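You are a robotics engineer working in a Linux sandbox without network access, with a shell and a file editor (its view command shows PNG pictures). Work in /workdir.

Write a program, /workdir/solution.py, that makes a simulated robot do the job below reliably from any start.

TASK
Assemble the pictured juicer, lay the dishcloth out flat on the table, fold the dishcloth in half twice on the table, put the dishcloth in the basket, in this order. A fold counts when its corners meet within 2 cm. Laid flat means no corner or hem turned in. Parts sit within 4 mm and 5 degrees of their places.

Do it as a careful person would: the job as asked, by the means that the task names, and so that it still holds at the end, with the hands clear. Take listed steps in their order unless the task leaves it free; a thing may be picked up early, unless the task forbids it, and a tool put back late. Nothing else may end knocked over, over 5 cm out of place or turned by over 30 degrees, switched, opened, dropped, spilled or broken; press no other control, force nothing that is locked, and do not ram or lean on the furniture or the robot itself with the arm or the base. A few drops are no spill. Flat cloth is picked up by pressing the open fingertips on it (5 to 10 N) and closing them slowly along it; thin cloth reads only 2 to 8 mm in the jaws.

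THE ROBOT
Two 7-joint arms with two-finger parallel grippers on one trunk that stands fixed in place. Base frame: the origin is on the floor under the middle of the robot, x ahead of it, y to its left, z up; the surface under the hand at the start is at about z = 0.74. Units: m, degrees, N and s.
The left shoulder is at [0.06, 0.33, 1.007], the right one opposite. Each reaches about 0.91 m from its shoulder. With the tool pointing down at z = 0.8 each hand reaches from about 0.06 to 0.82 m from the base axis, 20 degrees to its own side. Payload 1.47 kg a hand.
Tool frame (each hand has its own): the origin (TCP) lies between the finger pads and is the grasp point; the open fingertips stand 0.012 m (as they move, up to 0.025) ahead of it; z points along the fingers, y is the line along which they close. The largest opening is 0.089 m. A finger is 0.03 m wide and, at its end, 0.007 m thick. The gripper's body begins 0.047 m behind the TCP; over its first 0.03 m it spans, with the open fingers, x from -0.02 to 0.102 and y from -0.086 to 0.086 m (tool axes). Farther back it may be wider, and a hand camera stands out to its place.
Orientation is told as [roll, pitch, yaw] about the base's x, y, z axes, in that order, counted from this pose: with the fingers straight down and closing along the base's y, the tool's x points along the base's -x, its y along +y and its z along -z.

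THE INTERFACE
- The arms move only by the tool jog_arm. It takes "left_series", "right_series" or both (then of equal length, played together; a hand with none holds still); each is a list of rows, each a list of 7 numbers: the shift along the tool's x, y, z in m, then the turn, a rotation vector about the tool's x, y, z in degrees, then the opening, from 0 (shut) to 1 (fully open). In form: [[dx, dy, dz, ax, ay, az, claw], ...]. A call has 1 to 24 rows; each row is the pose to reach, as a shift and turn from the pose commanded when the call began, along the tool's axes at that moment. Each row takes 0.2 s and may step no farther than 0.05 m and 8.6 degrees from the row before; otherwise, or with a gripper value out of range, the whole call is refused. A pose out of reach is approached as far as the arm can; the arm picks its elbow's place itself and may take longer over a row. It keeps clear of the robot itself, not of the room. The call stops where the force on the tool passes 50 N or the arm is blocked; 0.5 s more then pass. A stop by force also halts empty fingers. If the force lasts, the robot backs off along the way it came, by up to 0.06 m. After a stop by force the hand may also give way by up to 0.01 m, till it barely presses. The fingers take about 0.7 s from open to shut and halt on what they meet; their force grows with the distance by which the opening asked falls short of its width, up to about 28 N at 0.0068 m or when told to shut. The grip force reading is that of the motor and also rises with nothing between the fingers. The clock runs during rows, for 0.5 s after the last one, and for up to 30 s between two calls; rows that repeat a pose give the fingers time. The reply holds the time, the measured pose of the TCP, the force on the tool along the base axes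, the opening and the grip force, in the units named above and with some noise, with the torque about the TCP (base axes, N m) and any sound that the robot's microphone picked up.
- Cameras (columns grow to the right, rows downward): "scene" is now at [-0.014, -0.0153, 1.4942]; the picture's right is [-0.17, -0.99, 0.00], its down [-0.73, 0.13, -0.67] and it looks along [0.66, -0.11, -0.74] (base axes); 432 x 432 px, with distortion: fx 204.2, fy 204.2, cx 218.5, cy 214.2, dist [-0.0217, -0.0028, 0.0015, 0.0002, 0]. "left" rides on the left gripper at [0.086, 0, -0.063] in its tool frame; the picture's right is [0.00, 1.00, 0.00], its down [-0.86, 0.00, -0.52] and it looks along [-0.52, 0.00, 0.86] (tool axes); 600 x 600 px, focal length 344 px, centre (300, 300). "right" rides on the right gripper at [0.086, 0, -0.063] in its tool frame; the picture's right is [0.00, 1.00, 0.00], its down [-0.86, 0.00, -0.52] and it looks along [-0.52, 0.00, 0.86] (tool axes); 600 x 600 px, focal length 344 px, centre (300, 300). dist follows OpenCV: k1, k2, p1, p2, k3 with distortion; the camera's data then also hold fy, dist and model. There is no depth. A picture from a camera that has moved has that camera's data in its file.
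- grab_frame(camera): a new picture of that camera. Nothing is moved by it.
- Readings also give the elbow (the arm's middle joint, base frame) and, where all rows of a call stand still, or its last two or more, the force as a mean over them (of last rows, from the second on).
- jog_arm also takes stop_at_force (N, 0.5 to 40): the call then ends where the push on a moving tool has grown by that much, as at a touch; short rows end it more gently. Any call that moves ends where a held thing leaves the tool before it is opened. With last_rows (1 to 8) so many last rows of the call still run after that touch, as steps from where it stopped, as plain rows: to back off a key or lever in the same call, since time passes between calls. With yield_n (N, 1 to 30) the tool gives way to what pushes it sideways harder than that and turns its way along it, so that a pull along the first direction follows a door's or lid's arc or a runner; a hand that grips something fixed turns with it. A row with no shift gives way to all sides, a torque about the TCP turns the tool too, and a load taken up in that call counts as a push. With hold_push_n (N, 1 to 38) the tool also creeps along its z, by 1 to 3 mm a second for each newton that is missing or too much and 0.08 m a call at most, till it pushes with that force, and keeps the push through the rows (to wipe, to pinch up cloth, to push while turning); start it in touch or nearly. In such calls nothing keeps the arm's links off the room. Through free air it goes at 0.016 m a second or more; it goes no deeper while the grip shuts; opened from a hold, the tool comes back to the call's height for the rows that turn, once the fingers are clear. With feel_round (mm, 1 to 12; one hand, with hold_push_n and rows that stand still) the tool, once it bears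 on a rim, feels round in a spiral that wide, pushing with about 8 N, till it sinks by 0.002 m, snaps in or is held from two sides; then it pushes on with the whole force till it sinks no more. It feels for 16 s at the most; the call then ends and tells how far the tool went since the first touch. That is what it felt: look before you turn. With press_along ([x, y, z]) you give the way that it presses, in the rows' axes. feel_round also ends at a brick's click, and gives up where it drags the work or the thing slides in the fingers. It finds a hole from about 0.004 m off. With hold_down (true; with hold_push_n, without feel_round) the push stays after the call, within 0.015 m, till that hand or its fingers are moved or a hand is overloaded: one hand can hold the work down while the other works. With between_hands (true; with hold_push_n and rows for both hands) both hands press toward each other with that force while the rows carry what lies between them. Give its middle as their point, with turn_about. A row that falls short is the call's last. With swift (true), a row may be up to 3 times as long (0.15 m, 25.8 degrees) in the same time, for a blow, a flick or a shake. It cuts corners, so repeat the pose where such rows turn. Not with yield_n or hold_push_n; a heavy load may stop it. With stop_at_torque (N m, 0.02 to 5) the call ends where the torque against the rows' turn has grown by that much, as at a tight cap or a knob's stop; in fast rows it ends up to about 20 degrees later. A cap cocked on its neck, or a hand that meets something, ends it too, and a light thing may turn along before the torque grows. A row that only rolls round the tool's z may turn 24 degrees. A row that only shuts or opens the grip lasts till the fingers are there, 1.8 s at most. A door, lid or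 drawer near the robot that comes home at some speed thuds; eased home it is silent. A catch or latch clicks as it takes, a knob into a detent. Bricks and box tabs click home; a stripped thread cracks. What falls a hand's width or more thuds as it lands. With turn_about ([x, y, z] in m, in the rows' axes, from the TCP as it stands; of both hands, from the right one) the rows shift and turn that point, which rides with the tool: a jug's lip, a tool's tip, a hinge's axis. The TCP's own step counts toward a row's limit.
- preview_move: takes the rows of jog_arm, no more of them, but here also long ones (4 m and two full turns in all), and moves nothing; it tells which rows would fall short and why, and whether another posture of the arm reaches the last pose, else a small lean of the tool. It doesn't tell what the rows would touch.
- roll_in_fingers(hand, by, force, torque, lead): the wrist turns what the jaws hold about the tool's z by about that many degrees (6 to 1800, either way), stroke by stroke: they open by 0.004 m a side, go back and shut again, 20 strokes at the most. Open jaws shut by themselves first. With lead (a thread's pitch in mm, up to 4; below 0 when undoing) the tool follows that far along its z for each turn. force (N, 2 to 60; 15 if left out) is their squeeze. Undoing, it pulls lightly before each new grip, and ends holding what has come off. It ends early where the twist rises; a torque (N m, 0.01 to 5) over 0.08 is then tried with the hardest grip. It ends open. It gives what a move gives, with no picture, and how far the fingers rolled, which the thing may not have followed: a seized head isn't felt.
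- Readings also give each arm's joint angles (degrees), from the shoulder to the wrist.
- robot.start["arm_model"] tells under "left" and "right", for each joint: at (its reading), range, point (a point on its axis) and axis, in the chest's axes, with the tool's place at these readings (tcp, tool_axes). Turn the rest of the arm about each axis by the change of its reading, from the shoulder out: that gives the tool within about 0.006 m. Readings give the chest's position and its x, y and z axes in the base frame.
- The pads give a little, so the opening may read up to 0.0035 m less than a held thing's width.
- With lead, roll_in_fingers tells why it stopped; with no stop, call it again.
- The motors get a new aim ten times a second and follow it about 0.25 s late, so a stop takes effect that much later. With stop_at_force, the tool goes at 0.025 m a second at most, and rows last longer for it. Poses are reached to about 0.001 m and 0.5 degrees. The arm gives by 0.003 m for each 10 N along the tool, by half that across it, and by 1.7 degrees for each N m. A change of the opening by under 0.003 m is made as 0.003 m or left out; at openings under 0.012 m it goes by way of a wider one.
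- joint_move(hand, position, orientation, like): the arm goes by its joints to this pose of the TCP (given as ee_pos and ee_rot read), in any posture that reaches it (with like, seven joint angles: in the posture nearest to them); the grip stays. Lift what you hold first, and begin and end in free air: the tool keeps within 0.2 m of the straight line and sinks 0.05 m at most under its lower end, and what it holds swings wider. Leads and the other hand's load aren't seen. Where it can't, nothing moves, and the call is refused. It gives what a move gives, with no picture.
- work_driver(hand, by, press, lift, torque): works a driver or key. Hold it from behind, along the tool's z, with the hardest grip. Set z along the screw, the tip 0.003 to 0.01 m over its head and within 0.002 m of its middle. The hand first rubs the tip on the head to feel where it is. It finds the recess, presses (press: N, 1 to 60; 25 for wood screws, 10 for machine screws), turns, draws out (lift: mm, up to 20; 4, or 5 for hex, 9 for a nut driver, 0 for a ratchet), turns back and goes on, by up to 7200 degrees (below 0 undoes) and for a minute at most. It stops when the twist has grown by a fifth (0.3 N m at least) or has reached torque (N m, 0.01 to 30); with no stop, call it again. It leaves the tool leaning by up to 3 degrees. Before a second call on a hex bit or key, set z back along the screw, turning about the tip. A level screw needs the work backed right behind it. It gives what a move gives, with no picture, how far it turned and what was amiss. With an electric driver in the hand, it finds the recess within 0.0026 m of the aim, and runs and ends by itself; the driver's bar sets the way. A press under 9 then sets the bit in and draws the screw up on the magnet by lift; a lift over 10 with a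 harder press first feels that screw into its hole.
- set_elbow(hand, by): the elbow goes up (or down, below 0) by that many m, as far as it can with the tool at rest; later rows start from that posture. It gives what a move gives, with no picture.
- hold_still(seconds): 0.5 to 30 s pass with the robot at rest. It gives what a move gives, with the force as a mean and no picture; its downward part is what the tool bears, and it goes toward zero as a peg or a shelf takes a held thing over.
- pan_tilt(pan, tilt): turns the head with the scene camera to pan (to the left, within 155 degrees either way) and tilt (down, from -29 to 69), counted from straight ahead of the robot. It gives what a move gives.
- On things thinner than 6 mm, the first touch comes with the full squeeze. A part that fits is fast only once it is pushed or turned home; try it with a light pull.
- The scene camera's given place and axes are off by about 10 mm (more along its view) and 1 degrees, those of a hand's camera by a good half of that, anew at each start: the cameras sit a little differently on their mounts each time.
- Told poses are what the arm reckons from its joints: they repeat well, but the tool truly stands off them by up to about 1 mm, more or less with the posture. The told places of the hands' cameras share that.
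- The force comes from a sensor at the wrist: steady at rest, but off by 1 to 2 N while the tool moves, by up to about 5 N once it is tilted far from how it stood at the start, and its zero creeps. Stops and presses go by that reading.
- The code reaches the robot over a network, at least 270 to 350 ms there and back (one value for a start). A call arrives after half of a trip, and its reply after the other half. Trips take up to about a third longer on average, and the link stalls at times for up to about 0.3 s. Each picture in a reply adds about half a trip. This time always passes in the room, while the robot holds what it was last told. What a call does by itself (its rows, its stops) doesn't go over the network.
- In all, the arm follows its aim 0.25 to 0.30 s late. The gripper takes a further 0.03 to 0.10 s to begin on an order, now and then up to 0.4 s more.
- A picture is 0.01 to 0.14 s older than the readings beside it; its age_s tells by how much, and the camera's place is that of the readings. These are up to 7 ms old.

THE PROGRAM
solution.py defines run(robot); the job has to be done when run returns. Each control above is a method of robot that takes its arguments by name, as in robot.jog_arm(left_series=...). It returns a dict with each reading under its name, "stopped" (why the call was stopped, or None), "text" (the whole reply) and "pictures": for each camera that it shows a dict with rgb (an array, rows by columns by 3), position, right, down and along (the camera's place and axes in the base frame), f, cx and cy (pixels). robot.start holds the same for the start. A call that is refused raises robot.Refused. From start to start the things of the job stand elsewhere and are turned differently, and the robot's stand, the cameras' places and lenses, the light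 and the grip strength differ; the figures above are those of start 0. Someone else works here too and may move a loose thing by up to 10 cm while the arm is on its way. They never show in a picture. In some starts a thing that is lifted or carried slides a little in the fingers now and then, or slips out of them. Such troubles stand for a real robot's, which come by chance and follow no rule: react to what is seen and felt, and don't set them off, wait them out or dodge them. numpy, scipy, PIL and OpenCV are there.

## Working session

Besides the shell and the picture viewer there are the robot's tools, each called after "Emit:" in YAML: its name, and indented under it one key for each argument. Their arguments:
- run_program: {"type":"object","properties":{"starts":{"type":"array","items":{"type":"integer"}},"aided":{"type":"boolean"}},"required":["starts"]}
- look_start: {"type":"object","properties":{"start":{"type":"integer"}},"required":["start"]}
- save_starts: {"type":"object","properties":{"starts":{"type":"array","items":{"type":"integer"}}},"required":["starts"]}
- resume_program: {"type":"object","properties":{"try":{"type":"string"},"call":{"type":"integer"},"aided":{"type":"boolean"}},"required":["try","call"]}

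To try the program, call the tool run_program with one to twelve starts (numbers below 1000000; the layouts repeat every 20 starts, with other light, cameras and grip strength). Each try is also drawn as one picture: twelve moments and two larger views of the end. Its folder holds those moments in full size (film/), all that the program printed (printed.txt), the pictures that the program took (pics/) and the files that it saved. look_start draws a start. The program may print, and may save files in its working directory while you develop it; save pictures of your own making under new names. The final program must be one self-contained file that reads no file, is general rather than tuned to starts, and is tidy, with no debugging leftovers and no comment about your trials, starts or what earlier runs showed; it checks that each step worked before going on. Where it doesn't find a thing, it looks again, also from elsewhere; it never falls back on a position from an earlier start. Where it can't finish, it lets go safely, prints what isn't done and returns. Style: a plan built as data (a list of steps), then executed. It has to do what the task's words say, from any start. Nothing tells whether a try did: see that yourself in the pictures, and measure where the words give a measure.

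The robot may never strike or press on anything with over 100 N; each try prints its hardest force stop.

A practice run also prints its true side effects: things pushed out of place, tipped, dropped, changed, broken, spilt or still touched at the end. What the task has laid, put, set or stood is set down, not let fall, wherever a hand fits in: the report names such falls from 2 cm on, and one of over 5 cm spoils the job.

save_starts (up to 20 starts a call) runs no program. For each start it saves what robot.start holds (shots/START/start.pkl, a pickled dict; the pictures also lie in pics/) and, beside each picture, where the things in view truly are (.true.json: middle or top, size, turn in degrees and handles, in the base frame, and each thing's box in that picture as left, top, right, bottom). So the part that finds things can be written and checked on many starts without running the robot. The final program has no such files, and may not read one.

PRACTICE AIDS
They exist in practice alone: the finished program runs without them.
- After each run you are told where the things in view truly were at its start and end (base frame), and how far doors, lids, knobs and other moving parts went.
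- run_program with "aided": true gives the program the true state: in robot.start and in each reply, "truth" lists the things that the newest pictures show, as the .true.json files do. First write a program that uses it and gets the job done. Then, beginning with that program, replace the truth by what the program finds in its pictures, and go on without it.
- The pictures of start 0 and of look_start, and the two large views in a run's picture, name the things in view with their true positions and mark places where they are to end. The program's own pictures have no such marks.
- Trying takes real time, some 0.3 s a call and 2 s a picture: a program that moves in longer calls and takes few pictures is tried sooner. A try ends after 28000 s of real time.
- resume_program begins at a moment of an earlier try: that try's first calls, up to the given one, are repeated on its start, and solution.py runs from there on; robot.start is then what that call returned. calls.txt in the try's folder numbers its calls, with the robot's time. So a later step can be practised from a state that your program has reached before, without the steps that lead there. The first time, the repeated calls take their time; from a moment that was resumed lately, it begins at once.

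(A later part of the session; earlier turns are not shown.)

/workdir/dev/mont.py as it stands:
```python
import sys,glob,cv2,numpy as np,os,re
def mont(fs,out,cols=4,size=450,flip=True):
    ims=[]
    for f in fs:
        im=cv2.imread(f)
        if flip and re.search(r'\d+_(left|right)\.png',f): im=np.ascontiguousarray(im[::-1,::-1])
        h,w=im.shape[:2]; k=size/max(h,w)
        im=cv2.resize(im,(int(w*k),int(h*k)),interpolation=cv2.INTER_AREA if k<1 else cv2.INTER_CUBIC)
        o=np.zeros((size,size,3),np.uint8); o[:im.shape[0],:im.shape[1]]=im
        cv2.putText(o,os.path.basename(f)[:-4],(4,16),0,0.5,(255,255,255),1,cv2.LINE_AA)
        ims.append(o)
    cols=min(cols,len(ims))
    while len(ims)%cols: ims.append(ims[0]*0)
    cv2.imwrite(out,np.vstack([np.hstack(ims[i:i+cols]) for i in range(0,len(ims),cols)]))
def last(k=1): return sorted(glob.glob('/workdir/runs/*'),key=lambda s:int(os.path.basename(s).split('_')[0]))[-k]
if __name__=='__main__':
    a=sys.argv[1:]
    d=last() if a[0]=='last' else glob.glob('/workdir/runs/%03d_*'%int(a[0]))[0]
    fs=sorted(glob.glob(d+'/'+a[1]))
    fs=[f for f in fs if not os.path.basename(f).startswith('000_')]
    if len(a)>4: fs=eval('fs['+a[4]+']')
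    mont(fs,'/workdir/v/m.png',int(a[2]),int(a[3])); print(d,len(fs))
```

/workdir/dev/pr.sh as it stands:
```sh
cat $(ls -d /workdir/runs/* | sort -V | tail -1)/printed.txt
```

Emit:
run_program:
  starts: [0,3,5,7,14,16]
  aided: true

```text
start 0: the program ran to its end; ended at 65 s after 41 calls; force stops 0; side effects: none; picture: runs/007_start0/film.png
truly, at the start (base frame, m): juicer stand middle [0.383, -0.042, 0.754], turned -106.0 degrees; juice cup middle [0.483, 0.335, 0.781], turned 10.0 degrees; pip strainer middle [0.307, 0.33, 0.757], turned -90.0 degrees; pulp sieve middle [0.546, 0.028, 0.753], turned 111.0 degrees; lemon cone middle [0.37, 0.21, 0.771], turned -90.0 degrees; dust dome middle [0.487, 0.19, 0.778], turned -90.0 degrees; lime cone middle [0.31, 0.162, 0.761], turned -90.0 degrees; dome grip middle [0.275, 0.226, 0.755], turned -90.0 degrees; dishcloth middle [0.365, -0.425, 0.756], its own corners [[0.492, -0.39, 0.741], [0.434, -0.548, 0.741], [0.263, -0.408, 0.741], [0.329, -0.265, 0.741]], 42% lying open; table top [0.585, 0.165, 0.74], turned 90.0 degrees; linen tray top [0.771, -0.402, 0.745], turned -116.0 degrees; leaflet middle [0.715, 0.02, 0.873], turned -90.0 degrees; draining tray middle [0.395, 0.262, 0.746], turned -90.0 degrees
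truly, at the end (base frame, m): juicer stand middle [0.383, -0.042, 0.754], turned -106.0 degrees; juice cup middle [0.483, 0.335, 0.781], turned 10.0 degrees; pip strainer middle [0.307, 0.33, 0.757], turned -90.0 degrees; pulp sieve middle [0.546, 0.028, 0.753], turned 111.0 degrees; lemon cone middle [0.37, 0.21, 0.771], turned -90.0 degrees; dust dome middle [0.487, 0.19, 0.778], turned -90.0 degrees; lime cone middle [0.31, 0.162, 0.761], turned -90.0 degrees; dome grip middle [0.275, 0.226, 0.755], turned -90.0 degrees; dishcloth middle [0.365, -0.425, 0.756], its own corners [[0.492, -0.39, 0.741], [0.434, -0.548, 0.741], [0.263, -0.408, 0.741], [0.329, -0.265, 0.741]], 42% lying open; table top [0.585, 0.165, 0.74], turned 90.0 degrees; linen tray top [0.771, -0.402, 0.745], turned -116.0 degrees; basket middle [0.771, -0.402, 0.76], turned -116.0 degrees
jm right [-43. -29.  -0. 122.   0.  87. -43.] 0.0 [-40.6, -29.1, -1.4, 122.4, -0.6, 86.7, -41.6] [0.3001, -0.5501, 1.1] 3.2 None
jm left [  23.  -34.   -0.  133.    0.   81. -117.] 0.0 [23.1, -33.9, 0.0, 133.2, 0.1, 80.7, -117.2] [0.3423, 0.2094, 1.0539] 5.7 None
jm left [  3. -11.  -1. 116.  21.  76. -93.] 0.0 [4.2, -11.7, -2.0, 115.9, 21.2, 75.8, -92.9] [0.4791, 0.2339, 1.0638] 8.7 None
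jm left [ -3. -51.  -1. 153.   2.  46.  -5.] 0.0 [-3.3, -50.9, -0.9, 153.4, 2.1, 46.5, -5.2] [0.4086, 0.3498, 1.0618] 12.8 None
jm left [ 29. -79.  15. 176. -27.  38.  53.] 0.0 [28.0, -78.5, 16.1, 176.3, -26.2, 37.5, 52.9] [0.3345, 0.1997, 1.0415] 15.7 None
jm left [ 27. -10.   1. 113. -20.  84. 111.] 0.0 [24.5, -9.8, 3.0, 112.5, -19.5, 84.2, 110.6] [0.4531, 0.2151, 1.0644] 18.7 None
jm left [-42. -29.   0. 122.  -0.  87. -43.] 0.0 [-40.6, -29.0, -1.5, 122.2, -0.6, 86.9, -41.7] [0.3, 0.5503, 1.1004] 41.8 None
jm right [  5. -51.   1. 153.  -3.  46.   8.] 0.0 [4.8, -50.6, 1.6, 153.2, -3.1, 46.5, 8.0] [0.4091, -0.2999, 1.0618] 43.9 None
jm right [ 14. -50.  20. 162. -37.  21.  63.] 0.0 [13.9, -50.4, 20.5, 161.9, -36.1, 21.8, 62.9] [0.4054, -0.1494, 1.0595] 46.6 None
jm right [ 36.   9.  -1.  91. -19.  90. 117.] 0.0 [31.5, 9.1, 4.1, 90.6, -19.6, 89.9, 117.3] [0.503, -0.1157, 1.0644] 49.6 None
jm right [ 17.  -7.  -1. 113.  21.  66. -71.] 0.0001 [18.8, -7.2, -3.0, 113.1, 20.4, 66.1, -71.0] [0.5028, -0.1346, 1.0638] 55.0 None
jm right [ 41.   4.   0.  96.   0.  81. -99.] 0.0 [31.3, 3.6, 10.3, 95.7, -0.6, 80.8, -98.6] [0.4341, -0.0028, 1.071] 57.4 None
jm right [-14. -64.  -3. 170.   8.  44. -21.] 0.0 [-13.9, -63.4, -3.9, 169.9, 7.3, 43.8, -20.4] [0.3538, -0.3957, 0.9873] 60.7 None
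wall 50.49169898033142

start 3: the program ran to its end; ended at 63 s after 41 calls; force stops 0; side effects: none; picture: runs/007_start3/film.png
truly, at the start (base frame, m): juicer stand middle [0.431, 0.0, 0.754], turned -69.0 degrees; juice cup middle [0.583, 0.385, 0.781], turned 10.0 degrees; pip strainer middle [0.388, 0.391, 0.757], turned 116.0 degrees; pulp sieve middle [0.639, 0.078, 0.753], turned -153.0 degrees; lemon cone middle [0.47, 0.26, 0.771], turned -90.0 degrees; dust dome middle [0.587, 0.24, 0.778], turned -90.0 degrees; lime cone middle [0.41, 0.212, 0.761], turned -90.0 degrees; dome grip middle [0.375, 0.276, 0.755], turned -90.0 degrees; dishcloth middle [0.461, -0.316, 0.755], its own corners [[0.603, -0.265, 0.741], [0.547, -0.415, 0.741], [0.363, -0.303, 0.744], [0.382, -0.164, 0.741]], 42% lying open; table top [0.685, 0.215, 0.74], turned 90.0 degrees; linen tray top [0.8, -0.346, 0.745], turned -98.0 degrees; draining tray middle [0.495, 0.312, 0.746], turned -90.0 degrees
truly, at the end (base frame, m): juicer stand middle [0.431, 0.0, 0.754], turned -69.0 degrees; juice cup middle [0.583, 0.385, 0.781], turned 10.0 degrees; pip strainer middle [0.388, 0.391, 0.757], turned 116.0 degrees; pulp sieve middle [0.639, 0.078, 0.753], turned -153.0 degrees; lemon cone middle [0.47, 0.26, 0.771], turned -90.0 degrees; dust dome middle [0.587, 0.24, 0.778], turned -90.0 degrees; lime cone middle [0.41, 0.212, 0.761], turned -90.0 degrees; dome grip middle [0.375, 0.276, 0.755], turned -90.0 degrees; dishcloth middle [0.461, -0.316, 0.755], its own corners [[0.603, -0.265, 0.741], [0.547, -0.415, 0.741], [0.363, -0.303, 0.744], [0.382, -0.164, 0.741]], 42% lying open; table top [0.685, 0.215, 0.74], turned 90.0 degrees; basket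 middle [0.8, -0.346, 0.76], turned -98.0 degrees; leaflet middle [0.815, 0.07, 0.873], turned -90.0 degrees
jm right [-43. -29.   0. 122.  -0.  87. -43.] 0.0 [-40.4, -29.1, -1.6, 122.2, -0.6, 86.9, -41.9] [0.3001, -0.5499, 1.1001] 3.4 None
jm left [  23.  -34.   -0.  133.    0.   81. -117.] 0.0 [23.2, -33.9, -0.1, 133.2, 0.1, 80.8, -116.9] [0.342, 0.2096, 1.0539] 5.3 None
jm left [  3. -11.  -1. 116.  21.  76. -93.] 0.0 [4.3, -11.3, -2.3, 115.5, 21.4, 76.2, -92.9] [0.4801, 0.2349, 1.0637] 7.4 None
jm left [ -3. -51.  -1. 153.   2.  46.  -5.] 0.0 [-3.3, -50.5, -0.9, 153.1, 2.0, 46.6, -4.9] [0.4093, 0.3501, 1.0616] 10.7 None
jm left [ 29. -79.  15. 176. -27.  38.  53.] 0.0 [28.2, -79.1, 15.6, 176.7, -26.0, 37.2, 52.4] [0.3345, 0.2, 1.0411] 13.5 None
jm left [ 27. -10.   1. 113. -20.  84. 111.] 0.0 [24.2, -9.9, 3.3, 112.8, -19.6, 84.1, 110.9] [0.4526, 0.2158, 1.0639] 16.5 None
jm left [-42. -29.  -0. 122.   0.  87. -42.] 0.0 [-40.4, -29.2, -1.4, 122.4, -0.8, 86.7, -41.7] [0.2999, 0.5498, 1.1002] 39.2 None
jm right [  5. -51.   1. 153.  -3.  46.   8.] 0.0 [4.9, -50.4, 1.6, 153.1, -3.1, 46.5, 7.9] [0.4094, -0.2995, 1.0615] 41.2 None
jm right [ 14. -50.  20. 162. -37.  21.  63.] 0.0 [13.9, -50.5, 20.4, 162.1, -37.0, 21.4, 63.6] [0.4057, -0.1494, 1.06] 44.0 None
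jm right [ 36.   9.  -1.  91. -19.  90. 117.] 0.0 [30.9, 9.0, 5.0, 90.8, -19.8, 89.7, 117.6] [0.5026, -0.1146, 1.0634] 47.0 None
jm right [ 17.  -7.  -1. 113.  21.  66. -71.] 0.0001 [18.0, -7.3, -2.3, 113.2, 20.4, 65.9, -71.2] [0.5029, -0.1348, 1.0635] 52.3 None
jm right [ 41.   4.   0.  96.   0.  81. -99.] 0.0 [30.6, 3.6, 10.9, 95.6, -0.5, 80.9, -98.4] [0.4344, -0.0034, 1.0713] 55.3 None
jm right [  5. -36.   2. 158.  -6.  27.  12.] 0.0 [5.3, -36.2, 2.4, 158.0, -5.8, 27.7, 12.0] [0.4497, -0.2857, 0.9864] 59.9 None
wall 52.06603384017944

start 5: the program ran to its end; ended at 62 s after 41 calls; force stops 0; side effects: none; picture: runs/007_start5/film.png
truly, at the start (base frame, m): juicer stand middle [0.329, 0.007, 0.754], turned 159.0 degrees; juice cup middle [0.483, 0.385, 0.781], turned 10.0 degrees; pip strainer middle [0.296, 0.394, 0.757], turned -15.0 degrees; pulp sieve middle [0.526, 0.058, 0.753], turned 56.0 degrees; lemon cone middle [0.37, 0.26, 0.771], turned -90.0 degrees; dust dome middle [0.487, 0.24, 0.778], turned -90.0 degrees; lime cone middle [0.31, 0.212, 0.761], turned -90.0 degrees; dome grip middle [0.275, 0.276, 0.755], turned -90.0 degrees; dishcloth middle [0.371, -0.365, 0.751], its own corners [[0.5, -0.371, 0.741], [0.404, -0.5, 0.741], [0.272, -0.328, 0.747], [0.355, -0.192, 0.741]], 45% lying open; table top [0.585, 0.215, 0.74], turned 90.0 degrees; linen tray top [0.793, -0.354, 0.745], turned -73.0 degrees; draining tray middle [0.395, 0.312, 0.746], turned -90.0 degrees; leaflet middle [0.714, 0.083, 0.873], turned -91.0 degrees; basket middle [0.793, -0.354, 0.76], turned -73.0 degrees
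truly, at the end (base frame, m): juicer stand middle [0.329, 0.007, 0.754], turned 159.0 degrees; juice cup middle [0.483, 0.385, 0.781], turned 10.0 degrees; pip strainer middle [0.296, 0.394, 0.757], turned -15.0 degrees; pulp sieve middle [0.526, 0.058, 0.753], turned 56.0 degrees; lemon cone middle [0.37, 0.26, 0.771], turned -90.0 degrees; dust dome middle [0.487, 0.24, 0.778], turned -90.0 degrees; lime cone middle [0.31, 0.212, 0.761], turned -90.0 degrees; dome grip middle [0.275, 0.276, 0.755], turned -90.0 degrees; dishcloth middle [0.371, -0.365, 0.751], its own corners [[0.5, -0.371, 0.741], [0.404, -0.5, 0.741], [0.272, -0.328, 0.747], [0.355, -0.192, 0.741]], 45% lying open; table top [0.585, 0.215, 0.74], turned 90.0 degrees; linen tray top [0.793, -0.354, 0.745], turned -73.0 degrees; basket middle [0.793, -0.354, 0.76], turned -73.0 degrees; draining tray middle [0.395, 0.312, 0.746], turned -90.0 degrees
jm right [-42. -29.   0. 122.  -0.  87. -42.] 0.0 [-40.4, -29.3, -1.5, 122.4, -0.8, 86.7, -41.6] [0.2998, -0.5502, 1.1] 3.2 None
jm left [  23.  -34.   -0.  133.    0.   81. -117.] 0.0 [23.0, -33.7, -0.1, 133.1, 0.3, 80.8, -117.1] [0.342, 0.2097, 1.0534] 5.1 None
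jm left [  3. -11.  -1. 116.  21.  76. -93.] 0.0 [3.7, -11.2, -1.7, 115.3, 21.5, 76.3, -93.3] [0.4804, 0.2347, 1.064] 7.3 None
jm left [ -3. -51.  -1. 153.   2.  46.  -5.] 0.0 [-3.1, -50.7, -1.1, 153.3, 1.9, 46.5, -5.1] [0.409, 0.3501, 1.062] 10.7 None
jm left [ 29. -79.  15. 176. -27.  38.  53.] 0.0 [28.1, -79.0, 15.8, 176.5, -25.8, 37.5, 52.3] [0.334, 0.2001, 1.0417] 13.4 None
jm left [ 27. -10.   1. 113. -20.  84. 111.] 0.0 [24.3, -9.7, 3.2, 112.5, -19.7, 84.3, 110.6] [0.4531, 0.2152, 1.0642] 16.4 None
jm left [-42. -29.   0. 122.  -0.  87. -42.] 0.0 [-40.5, -29.0, -1.5, 122.2, -0.7, 86.9, -41.7] [0.3001, 0.5501, 1.1] 39.6 None
jm right [  5. -51.   1. 153.  -3.  46.   8.] 0.0 [4.9, -50.4, 1.4, 153.2, -3.1, 46.5, 7.5] [0.4091, -0.2999, 1.0613] 41.7 None
jm right [ 14. -50.  20. 162. -37.  21.  63.] 0.0 [13.9, -50.6, 20.2, 162.2, -37.0, 21.1, 63.3] [0.4058, -0.1498, 1.0596] 44.4 None
jm right [ 36.   9.  -1.  91. -19.  90. 117.] 0.0 [30.2, 9.1, 5.6, 90.7, -19.8, 89.9, 117.4] [0.5027, -0.1153, 1.064] 47.5 None
jm right [ 17.  -7.  -1. 113.  21.  66. -71.] 0.0001 [17.4, -7.3, -1.8, 113.1, 20.7, 66.1, -71.5] [0.5025, -0.1345, 1.064] 52.8 None
jm right [ 41.   4.   0.  96.   0.  81. -99.] 0.0 [30.1, 3.7, 11.6, 95.6, -0.7, 81.0, -98.3] [0.434, -0.0028, 1.0708] 54.9 None
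jm right [ -1. -65.  -0. 172.   1.  42.  -2.] 0.0 [-1.2, -65.0, -0.1, 171.8, 0.9, 41.9, -1.4] [0.3602, -0.3349, 0.9825] 58.4 None
wall 47.983535289764404

start 7: the program ran to its end; ended at 67 s after 41 calls; force stops 0; side effects: none; picture: runs/007_start7/film.png
truly, at the start (base frame, m): juicer stand middle [0.309, -0.029, 0.754], turned -41.0 degrees; juice cup middle [0.483, 0.335, 0.781], turned 10.0 degrees; pip strainer middle [0.285, 0.326, 0.757], turned -76.0 degrees; pulp sieve middle [0.484, 0.0, 0.753], turned 141.0 degrees; lemon cone middle [0.37, 0.21, 0.771], turned -90.0 degrees; dust dome middle [0.487, 0.19, 0.778], turned -90.0 degrees; lime cone middle [0.31, 0.162, 0.761], turned -90.0 degrees; dome grip middle [0.275, 0.226, 0.755], turned -90.0 degrees; dishcloth middle [0.393, -0.446, 0.753], its own corners [[0.54, -0.395, 0.741], [0.481, -0.569, 0.741], [0.271, -0.444, 0.741], [0.318, -0.287, 0.741]], 44% lying open; table top [0.585, 0.165, 0.74], turned 90.0 degrees; linen tray top [0.698, -0.414, 0.745], turned -78.0 degrees; leaflet middle [0.705, 0.111, 0.873], turned -94.0 degrees; draining tray middle [0.395, 0.262, 0.746], turned -90.0 degrees
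truly, at the end (base frame, m): juicer stand middle [0.309, -0.029, 0.754], turned -41.0 degrees; juice cup middle [0.483, 0.335, 0.781], turned 10.0 degrees; pip strainer middle [0.285, 0.326, 0.757], turned -76.0 degrees; pulp sieve middle [0.484, 0.0, 0.753], turned 141.0 degrees; lemon cone middle [0.37, 0.21, 0.771], turned -90.0 degrees; dust dome middle [0.487, 0.19, 0.778], turned -90.0 degrees; lime cone middle [0.31, 0.162, 0.761], turned -90.0 degrees; dome grip middle [0.275, 0.226, 0.755], turned -90.0 degrees; dishcloth middle [0.393, -0.446, 0.753], its own corners [[0.54, -0.395, 0.741], [0.481, -0.569, 0.741], [0.271, -0.444, 0.741], [0.318, -0.287, 0.741]], 44% lying open; table top [0.585, 0.165, 0.74], turned 90.0 degrees; linen tray top [0.698, -0.414, 0.745], turned -78.0 degrees; basket middle [0.698, -0.414, 0.76], turned -78.0 degrees
jm right [-43. -29.  -0. 122.   0.  87. -43.] 0.0 [-40.5, -29.1, -1.6, 122.3, -0.6, 86.9, -41.8] [0.2998, -0.5499, 1.1001] 3.2 None
jm left [  23.  -34.   -0.  133.    0.   81. -117.] 0.0 [22.7, -33.7, 0.1, 133.1, 0.4, 80.9, -117.3] [0.3418, 0.2096, 1.0538] 5.1 None
jm left [  3. -11.  -1. 116.  21.  76. -93.] 0.0 [4.4, -11.2, -2.2, 115.4, 21.3, 76.2, -93.0] [0.4801, 0.2342, 1.0634] 7.3 None
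jm left [ -3. -51.  -1. 153.   2.  46.  -5.] 0.0 [-3.2, -50.6, -1.1, 153.2, 2.0, 46.5, -5.1] [0.4095, 0.3504, 1.0614] 10.7 None
jm left [ 29. -79.  15. 176. -27.  38.  53.] 0.0 [28.1, -78.8, 15.8, 176.6, -26.1, 37.2, 52.4] [0.3345, 0.1997, 1.041] 13.5 None
jm left [ 27. -10.   1. 113. -20.  84. 111.] 0.0 [25.0, -9.7, 2.6, 112.6, -19.8, 84.4, 111.1] [0.4529, 0.2158, 1.0641] 16.5 None
jm left [-42. -29.  -0. 122.   0.  87. -42.] 0.0 [-40.5, -29.0, -1.3, 122.2, -0.9, 86.8, -41.3] [0.3005, 0.5503, 1.1] 42.7 None
jm right [  5. -51.   1. 153.  -3.  46.   8.] 0.0 [4.8, -50.6, 1.7, 153.3, -3.1, 46.3, 8.0] [0.4091, -0.2994, 1.0619] 44.8 None
jm right [ 14. -50.  20. 162. -37.  21.  63.] 0.0 [13.9, -50.4, 20.3, 162.0, -35.9, 21.5, 62.5] [0.4062, -0.1497, 1.0598] 47.6 None
jm right [ 36.   9.  -1.  91. -19.  90. 117.] 0.0 [30.3, 8.9, 5.6, 90.9, -19.8, 89.6, 117.6] [0.5032, -0.1154, 1.0638] 50.7 None
jm right [ 17.  -7.  -1. 113.  21.  66. -71.] 0.0001 [17.3, -7.2, -1.6, 113.1, 20.6, 66.2, -71.4] [0.5026, -0.1347, 1.0638] 56.1 None
jm right [ 41.   4.   0.  96.   0.  81. -99.] 0.0 [29.9, 3.5, 11.7, 96.0, -0.7, 80.4, -98.1] [0.4342, -0.0029, 1.0703] 59.1 None
jm right [-15. -52.  -4. 166.  10.  37. -25.] 0.0001 [-14.7, -52.2, -4.7, 165.9, 9.7, 37.0, -24.7] [0.3823, -0.4152, 0.9848] 63.0 None
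wall 53.9883451461792

start 14: the program ran to its end; ended at 61 s after 41 calls; force stops 0; side effects: none; picture: runs/007_start14/film.png
truly, at the start (base frame, m): juicer stand middle [0.407, -0.016, 0.754], turned 102.0 degrees; juice cup middle [0.572, 0.338, 0.781], turned 15.0 degrees; pip strainer middle [0.397, 0.317, 0.757], turned -85.0 degrees; pulp sieve middle [0.581, 0.02, 0.753], turned 16.0 degrees; lemon cone middle [0.47, 0.203, 0.771], turned -85.0 degrees; dust dome middle [0.588, 0.193, 0.778], turned -85.0 degrees; lime cone middle [0.415, 0.15, 0.761], turned -85.0 degrees; dome grip middle [0.374, 0.211, 0.755], turned -85.0 degrees; dishcloth middle [0.469, -0.451, 0.752], its own corners [[0.62, -0.45, 0.741], [0.521, -0.569, 0.742], [0.386, -0.416, 0.741], [0.437, -0.276, 0.741]], 43% lying open; table top [0.685, 0.165, 0.74], turned 90.0 degrees; linen tray top [0.869, -0.412, 0.745], turned -61.0 degrees; draining tray middle [0.491, 0.257, 0.746], turned -85.0 degrees; leaflet middle [0.818, 0.065, 0.873], turned -91.0 degrees
truly, at the end (base frame, m): juicer stand middle [0.407, -0.016, 0.754], turned 102.0 degrees; juice cup middle [0.572, 0.338, 0.781], turned 15.0 degrees; pip strainer middle [0.397, 0.317, 0.757], turned -85.0 degrees; pulp sieve middle [0.581, 0.02, 0.753], turned 16.0 degrees; lemon cone middle [0.47, 0.203, 0.771], turned -85.0 degrees; dust dome middle [0.588, 0.193, 0.778], turned -85.0 degrees; lime cone middle [0.415, 0.15, 0.761], turned -85.0 degrees; dome grip middle [0.374, 0.211, 0.755], turned -85.0 degrees; dishcloth middle [0.469, -0.451, 0.752], its own corners [[0.62, -0.45, 0.741], [0.521, -0.569, 0.742], [0.386, -0.416, 0.741], [0.437, -0.276, 0.741]], 43% lying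 open; table top [0.685, 0.165, 0.74], turned 90.0 degrees; linen tray top [0.869, -0.412, 0.745], turned -61.0 degrees; basket middle [0.869, -0.412, 0.76], turned -61.0 degrees
jm right [-43. -29.  -0. 122.   0.  87. -43.] 0.0 [-40.4, -29.2, -1.6, 122.4, -0.7, 86.8, -42.0] [0.2996, -0.5502, 1.1002] 3.5 None
jm left [  23.  -34.   -0.  133.    0.   81. -117.] 0.0 [22.9, -34.0, 0.1, 133.2, 0.0, 80.7, -116.9] [0.3419, 0.21, 1.0543] 5.2 None
jm left [  3. -11.  -1. 116.  21.  76. -93.] 0.0 [3.6, -11.2, -1.6, 115.3, 21.4, 76.4, -93.1] [0.4801, 0.2342, 1.0642] 7.3 None
jm left [ -3. -51.  -1. 153.   2.  46.  -5.] 0.0 [-3.2, -51.1, -1.0, 153.8, 1.9, 46.1, -5.0] [0.4085, 0.35, 1.0608] 10.6 None
jm left [ 29. -79.  15. 176. -27.  38.  53.] 0.0 [28.1, -78.9, 16.0, 176.6, -25.7, 37.3, 52.1] [0.3342, 0.1997, 1.041] 13.4 None
jm left [ 27. -10.   1. 113. -20.  84. 111.] 0.0 [24.4, -10.0, 3.0, 112.9, -19.7, 83.9, 110.8] [0.4531, 0.2158, 1.0635] 16.4 None
jm left [-42. -29.  -0. 122.   0.  87. -42.] 0.0 [-40.6, -29.1, -1.4, 122.3, -0.7, 86.9, -41.9] [0.2997, 0.55, 1.0998] 38.5 None
jm right [  5. -51.   1. 153.  -3.  46.   8.] 0.0 [4.9, -50.3, 1.4, 153.0, -2.8, 46.5, 7.5] [0.4096, -0.2997, 1.0619] 40.5 None
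jm right [ 14. -50.  20. 162. -37.  21.  63.] 0.0 [14.0, -50.3, 20.3, 162.0, -36.6, 21.5, 63.1] [0.406, -0.1496, 1.0596] 43.3 None
jm right [ 36.   9.  -1.  91. -19.  90. 117.] 0.0 [30.9, 8.8, 4.8, 91.1, -19.7, 89.5, 117.5] [0.5022, -0.1149, 1.064] 46.4 None
jm right [ 17.  -7.  -1. 113.  21.  66. -71.] 0.0001 [18.2, -7.4, -2.4, 113.2, 20.3, 65.9, -71.1] [0.5024, -0.1343, 1.0641] 51.7 None
jm right [ 41.   4.   0.  96.   0.  81. -99.] 0.0 [30.8, 3.8, 10.8, 95.4, -0.7, 80.9, -98.6] [0.4345, -0.0023, 1.0712] 53.9 None
jm right [-11. -32.  -4. 155.  12.  27. -24.] 0.0001 [-11.4, -31.6, -3.5, 155.1, 13.3, 26.8, -25.3] [0.4581, -0.4213, 0.9838] 57.1 None
wall 48.26431345939636

start 16: the program ran to its end; ended at 63 s after 41 calls; force stops 0; side effects: none; picture: runs/007_start16/film.png
truly, at the start (base frame, m): juicer stand middle [0.491, 0.149, 0.754], turned -65.0 degrees; juice cup middle [0.602, 0.498, 0.781], turned 83.0 degrees; pip strainer middle [0.458, 0.508, 0.757], turned 8.0 degrees; pulp sieve middle [0.663, 0.124, 0.753], turned -31.0 degrees; lemon cone middle [0.517, 0.365, 0.771], turned -92.0 degrees; dust dome middle [0.634, 0.34, 0.778], turned -92.0 degrees; lime cone middle [0.456, 0.319, 0.761], turned -92.0 degrees; dome grip middle [0.423, 0.384, 0.755], turned -92.0 degrees; dishcloth middle [0.53, -0.285, 0.754], its own corners [[0.666, -0.261, 0.741], [0.625, -0.404, 0.741], [0.438, -0.269, 0.745], [0.462, -0.117, 0.741]], 41% lying open; table top [0.735, 0.315, 0.74], turned 90.0 degrees; linen tray top [0.838, -0.242, 0.745], turned -81.0 degrees; draining tray middle [0.544, 0.416, 0.746], turned -92.0 degrees
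truly, at the end (base frame, m): juicer stand middle [0.491, 0.149, 0.754], turned -65.0 degrees; juice cup middle [0.602, 0.498, 0.781], turned 83.0 degrees; pip strainer middle [0.458, 0.508, 0.757], turned 8.0 degrees; pulp sieve middle [0.663, 0.124, 0.753], turned -31.0 degrees; lemon cone middle [0.517, 0.365, 0.771], turned -92.0 degrees; dust dome middle [0.634, 0.34, 0.778], turned -92.0 degrees; lime cone middle [0.456, 0.319, 0.761], turned -92.0 degrees; dome grip middle [0.423, 0.384, 0.755], turned -92.0 degrees; dishcloth middle [0.53, -0.285, 0.754], its own corners [[0.666, -0.261, 0.741], [0.625, -0.404, 0.741], [0.438, -0.269, 0.745], [0.462, -0.117, 0.741]], 41% lying open; table top [0.735, 0.315, 0.74], turned 90.0 degrees; basket middle [0.838, -0.242, 0.76], turned -81.0 degrees
jm right [-43. -29.   0. 122.  -0.  87. -43.] 0.0 [-40.6, -29.2, -1.4, 122.4, -0.8, 86.8, -41.6] [0.2996, -0.55, 1.0998] 3.1 None
jm left [  23.  -34.   -0.  133.    0.   81. -117.] 0.0 [23.1, -33.8, 0.1, 133.1, 0.0, 80.9, -116.6] [0.3418, 0.2095, 1.0537] 4.8 None
jm left [  3. -11.  -1. 116.  21.  76. -93.] 0.0 [4.2, -11.3, -2.3, 115.4, 21.4, 76.4, -93.2] [0.4799, 0.235, 1.0642] 6.8 None
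jm left [ -3. -51.  -1. 153.   2.  46.  -5.] 0.0 [-3.4, -50.8, -0.8, 153.5, 1.9, 46.2, -4.8] [0.4092, 0.3504, 1.0616] 10.1 None
jm left [ 29. -79.  15. 176. -27.  38.  53.] 0.0 [28.0, -78.9, 15.8, 176.5, -25.9, 37.4, 52.4] [0.3344, 0.2001, 1.0417] 12.7 None
jm left [ 27. -10.   1. 113. -20.  84. 111.] 0.0 [24.9, -9.9, 2.6, 112.8, -19.8, 84.1, 110.8] [0.453, 0.2157, 1.0636] 15.7 None
jm left [-42. -29.  -0. 122.   0.  87. -42.] 0.0 [-40.6, -28.9, -1.3, 122.3, -0.7, 86.7, -41.5] [0.301, 0.5502, 1.0995] 41.3 None
jm right [  5. -50.   1. 153.  -3.  46.   8.] 0.0 [4.7, -50.5, 1.7, 153.2, -2.9, 46.3, 7.7] [0.4094, -0.2998, 1.0616] 43.3 None
jm right [ 14. -50.  20. 162. -37.  21.  63.] 0.0 [13.7, -50.4, 20.4, 162.1, -36.5, 21.1, 63.0] [0.4063, -0.1496, 1.0593] 45.9 None
jm right [ 36.   9.  -1.  91. -19.  90. 117.] 0.0 [30.6, 9.3, 5.2, 90.4, -19.7, 90.0, 117.7] [0.5028, -0.1145, 1.0633] 48.9 None
jm right [ 17.  -7.  -1. 113.  21.  66. -71.] 0.0001 [17.7, -7.4, -1.9, 113.2, 20.4, 66.1, -71.1] [0.5022, -0.1349, 1.064] 54.0 None
jm right [ 41.   4.   0.  96.   0.  81. -99.] 0.0 [30.3, 3.8, 11.3, 95.6, -0.8, 80.9, -98.5] [0.4341, -0.0026, 1.0707] 56.1 None
jm right [  8. -19.   3. 146. -11.  23.  19.] 0.0001 [5.5, -19.4, 4.7, 146.0, -9.4, 22.8, 18.0] [0.5187, -0.2548, 0.9857] 59.9 None
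wall 48.38141345977783
```

```bash
cd /workdir; python3 dev/mont.py last 'pics/*.png' 5 380; sh dev/pr.sh | head -30; grep wall runs/*/printed.txt
```

```text
/workdir/runs/007_start7 19
jm right [-43. -29.   0. 122.  -0.  87. -43.] 0.0 [-40.6, -29.2, -1.4, 122.4, -0.8, 86.8, -41.6] [0.2996, -0.55, 1.0998] 3.1 None
jm left [  23.  -34.   -0.  133.    0.   81. -117.] 0.0 [23.1, -33.8, 0.1, 133.1, 0.0, 80.9, -116.6] [0.3418, 0.2095, 1.0537] 4.8 None
jm left [  3. -11.  -1. 116.  21.  76. -93.] 0.0 [4.2, -11.3, -2.3, 115.4, 21.4, 76.4, -93.2] [0.4799, 0.235, 1.0642] 6.8 None
jm left [ -3. -51.  -1. 153.   2.  46.  -5.] 0.0 [-3.4, -50.8, -0.8, 153.5, 1.9, 46.2, -4.8] [0.4092, 0.3504, 1.0616] 10.1 None
jm left [ 29. -79.  15. 176. -27.  38.  53.] 0.0 [28.0, -78.9, 15.8, 176.5, -25.9, 37.4, 52.4] [0.3344, 0.2001, 1.0417] 12.7 None
jm left [ 27. -10.   1. 113. -20.  84. 111.] 0.0 [24.9, -9.9, 2.6, 112.8, -19.8, 84.1, 110.8] [0.453, 0.2157, 1.0636] 15.7 None
jm left [-42. -29.  -0. 122.   0.  87. -42.] 0.0 [-40.6, -28.9, -1.3, 122.3, -0.7, 86.7, -41.5] [0.301, 0.5502, 1.0995] 41.3 None
jm right [  5. -50.   1. 153.  -3.  46.   8.] 0.0 [4.7, -50.5, 1.7, 153.2, -2.9, 46.3, 7.7] [0.4094, -0.2998, 1.0616] 43.3 None
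jm right [ 14. -50.  20. 162. -37.  21.  63.] 0.0 [13.7, -50.4, 20.4, 162.1, -36.5, 21.1, 63.0] [0.4063, -0.1496, 1.0593] 45.9 None
jm right [ 36.   9.  -1.  91. -19.  90. 117.] 0.0 [30.6, 9.3, 5.2, 90.4, -19.7, 90.0, 117.7] [0.5028, -0.1145, 1.0633] 48.9 None
jm right [ 17.  -7.  -1. 113.  21.  66. -71.] 0.0001 [17.7, -7.4, -1.9, 113.2, 20.4, 66.1, -71.1] [0.5022, -0.1349, 1.064] 54.0 None
jm right [ 41.   4.   0.  96.   0.  81. -99.] 0.0 [30.3, 3.8, 11.3, 95.6, -0.8, 80.9, -98.5] [0.4341, -0.0026, 1.0707] 56.1 None
jm right [  8. -19.   3. 146. -11.  23.  19.] 0.0001 [5.5, -19.4, 4.7, 146.0, -9.4, 22.8, 18.0] [0.5187, -0.2548, 0.9857] 59.9 None
wall 48.38141345977783
runs/004_start9/printed.txt:wall 66.18128871917725
runs/005_start9/printed.txt:wall 163.29272413253784
runs/007_start0/printed.txt:wall 50.49169898033142
runs/007_start14/printed.txt:wall 48.26431345939636
runs/007_start16/printed.txt:wall 48.38141345977783
runs/007_start3/printed.txt:wall 52.06603384017944
runs/007_start5/printed.txt:wall 47.983535289764404
runs/007_start7/printed.txt:wall 53.9883451461792
```

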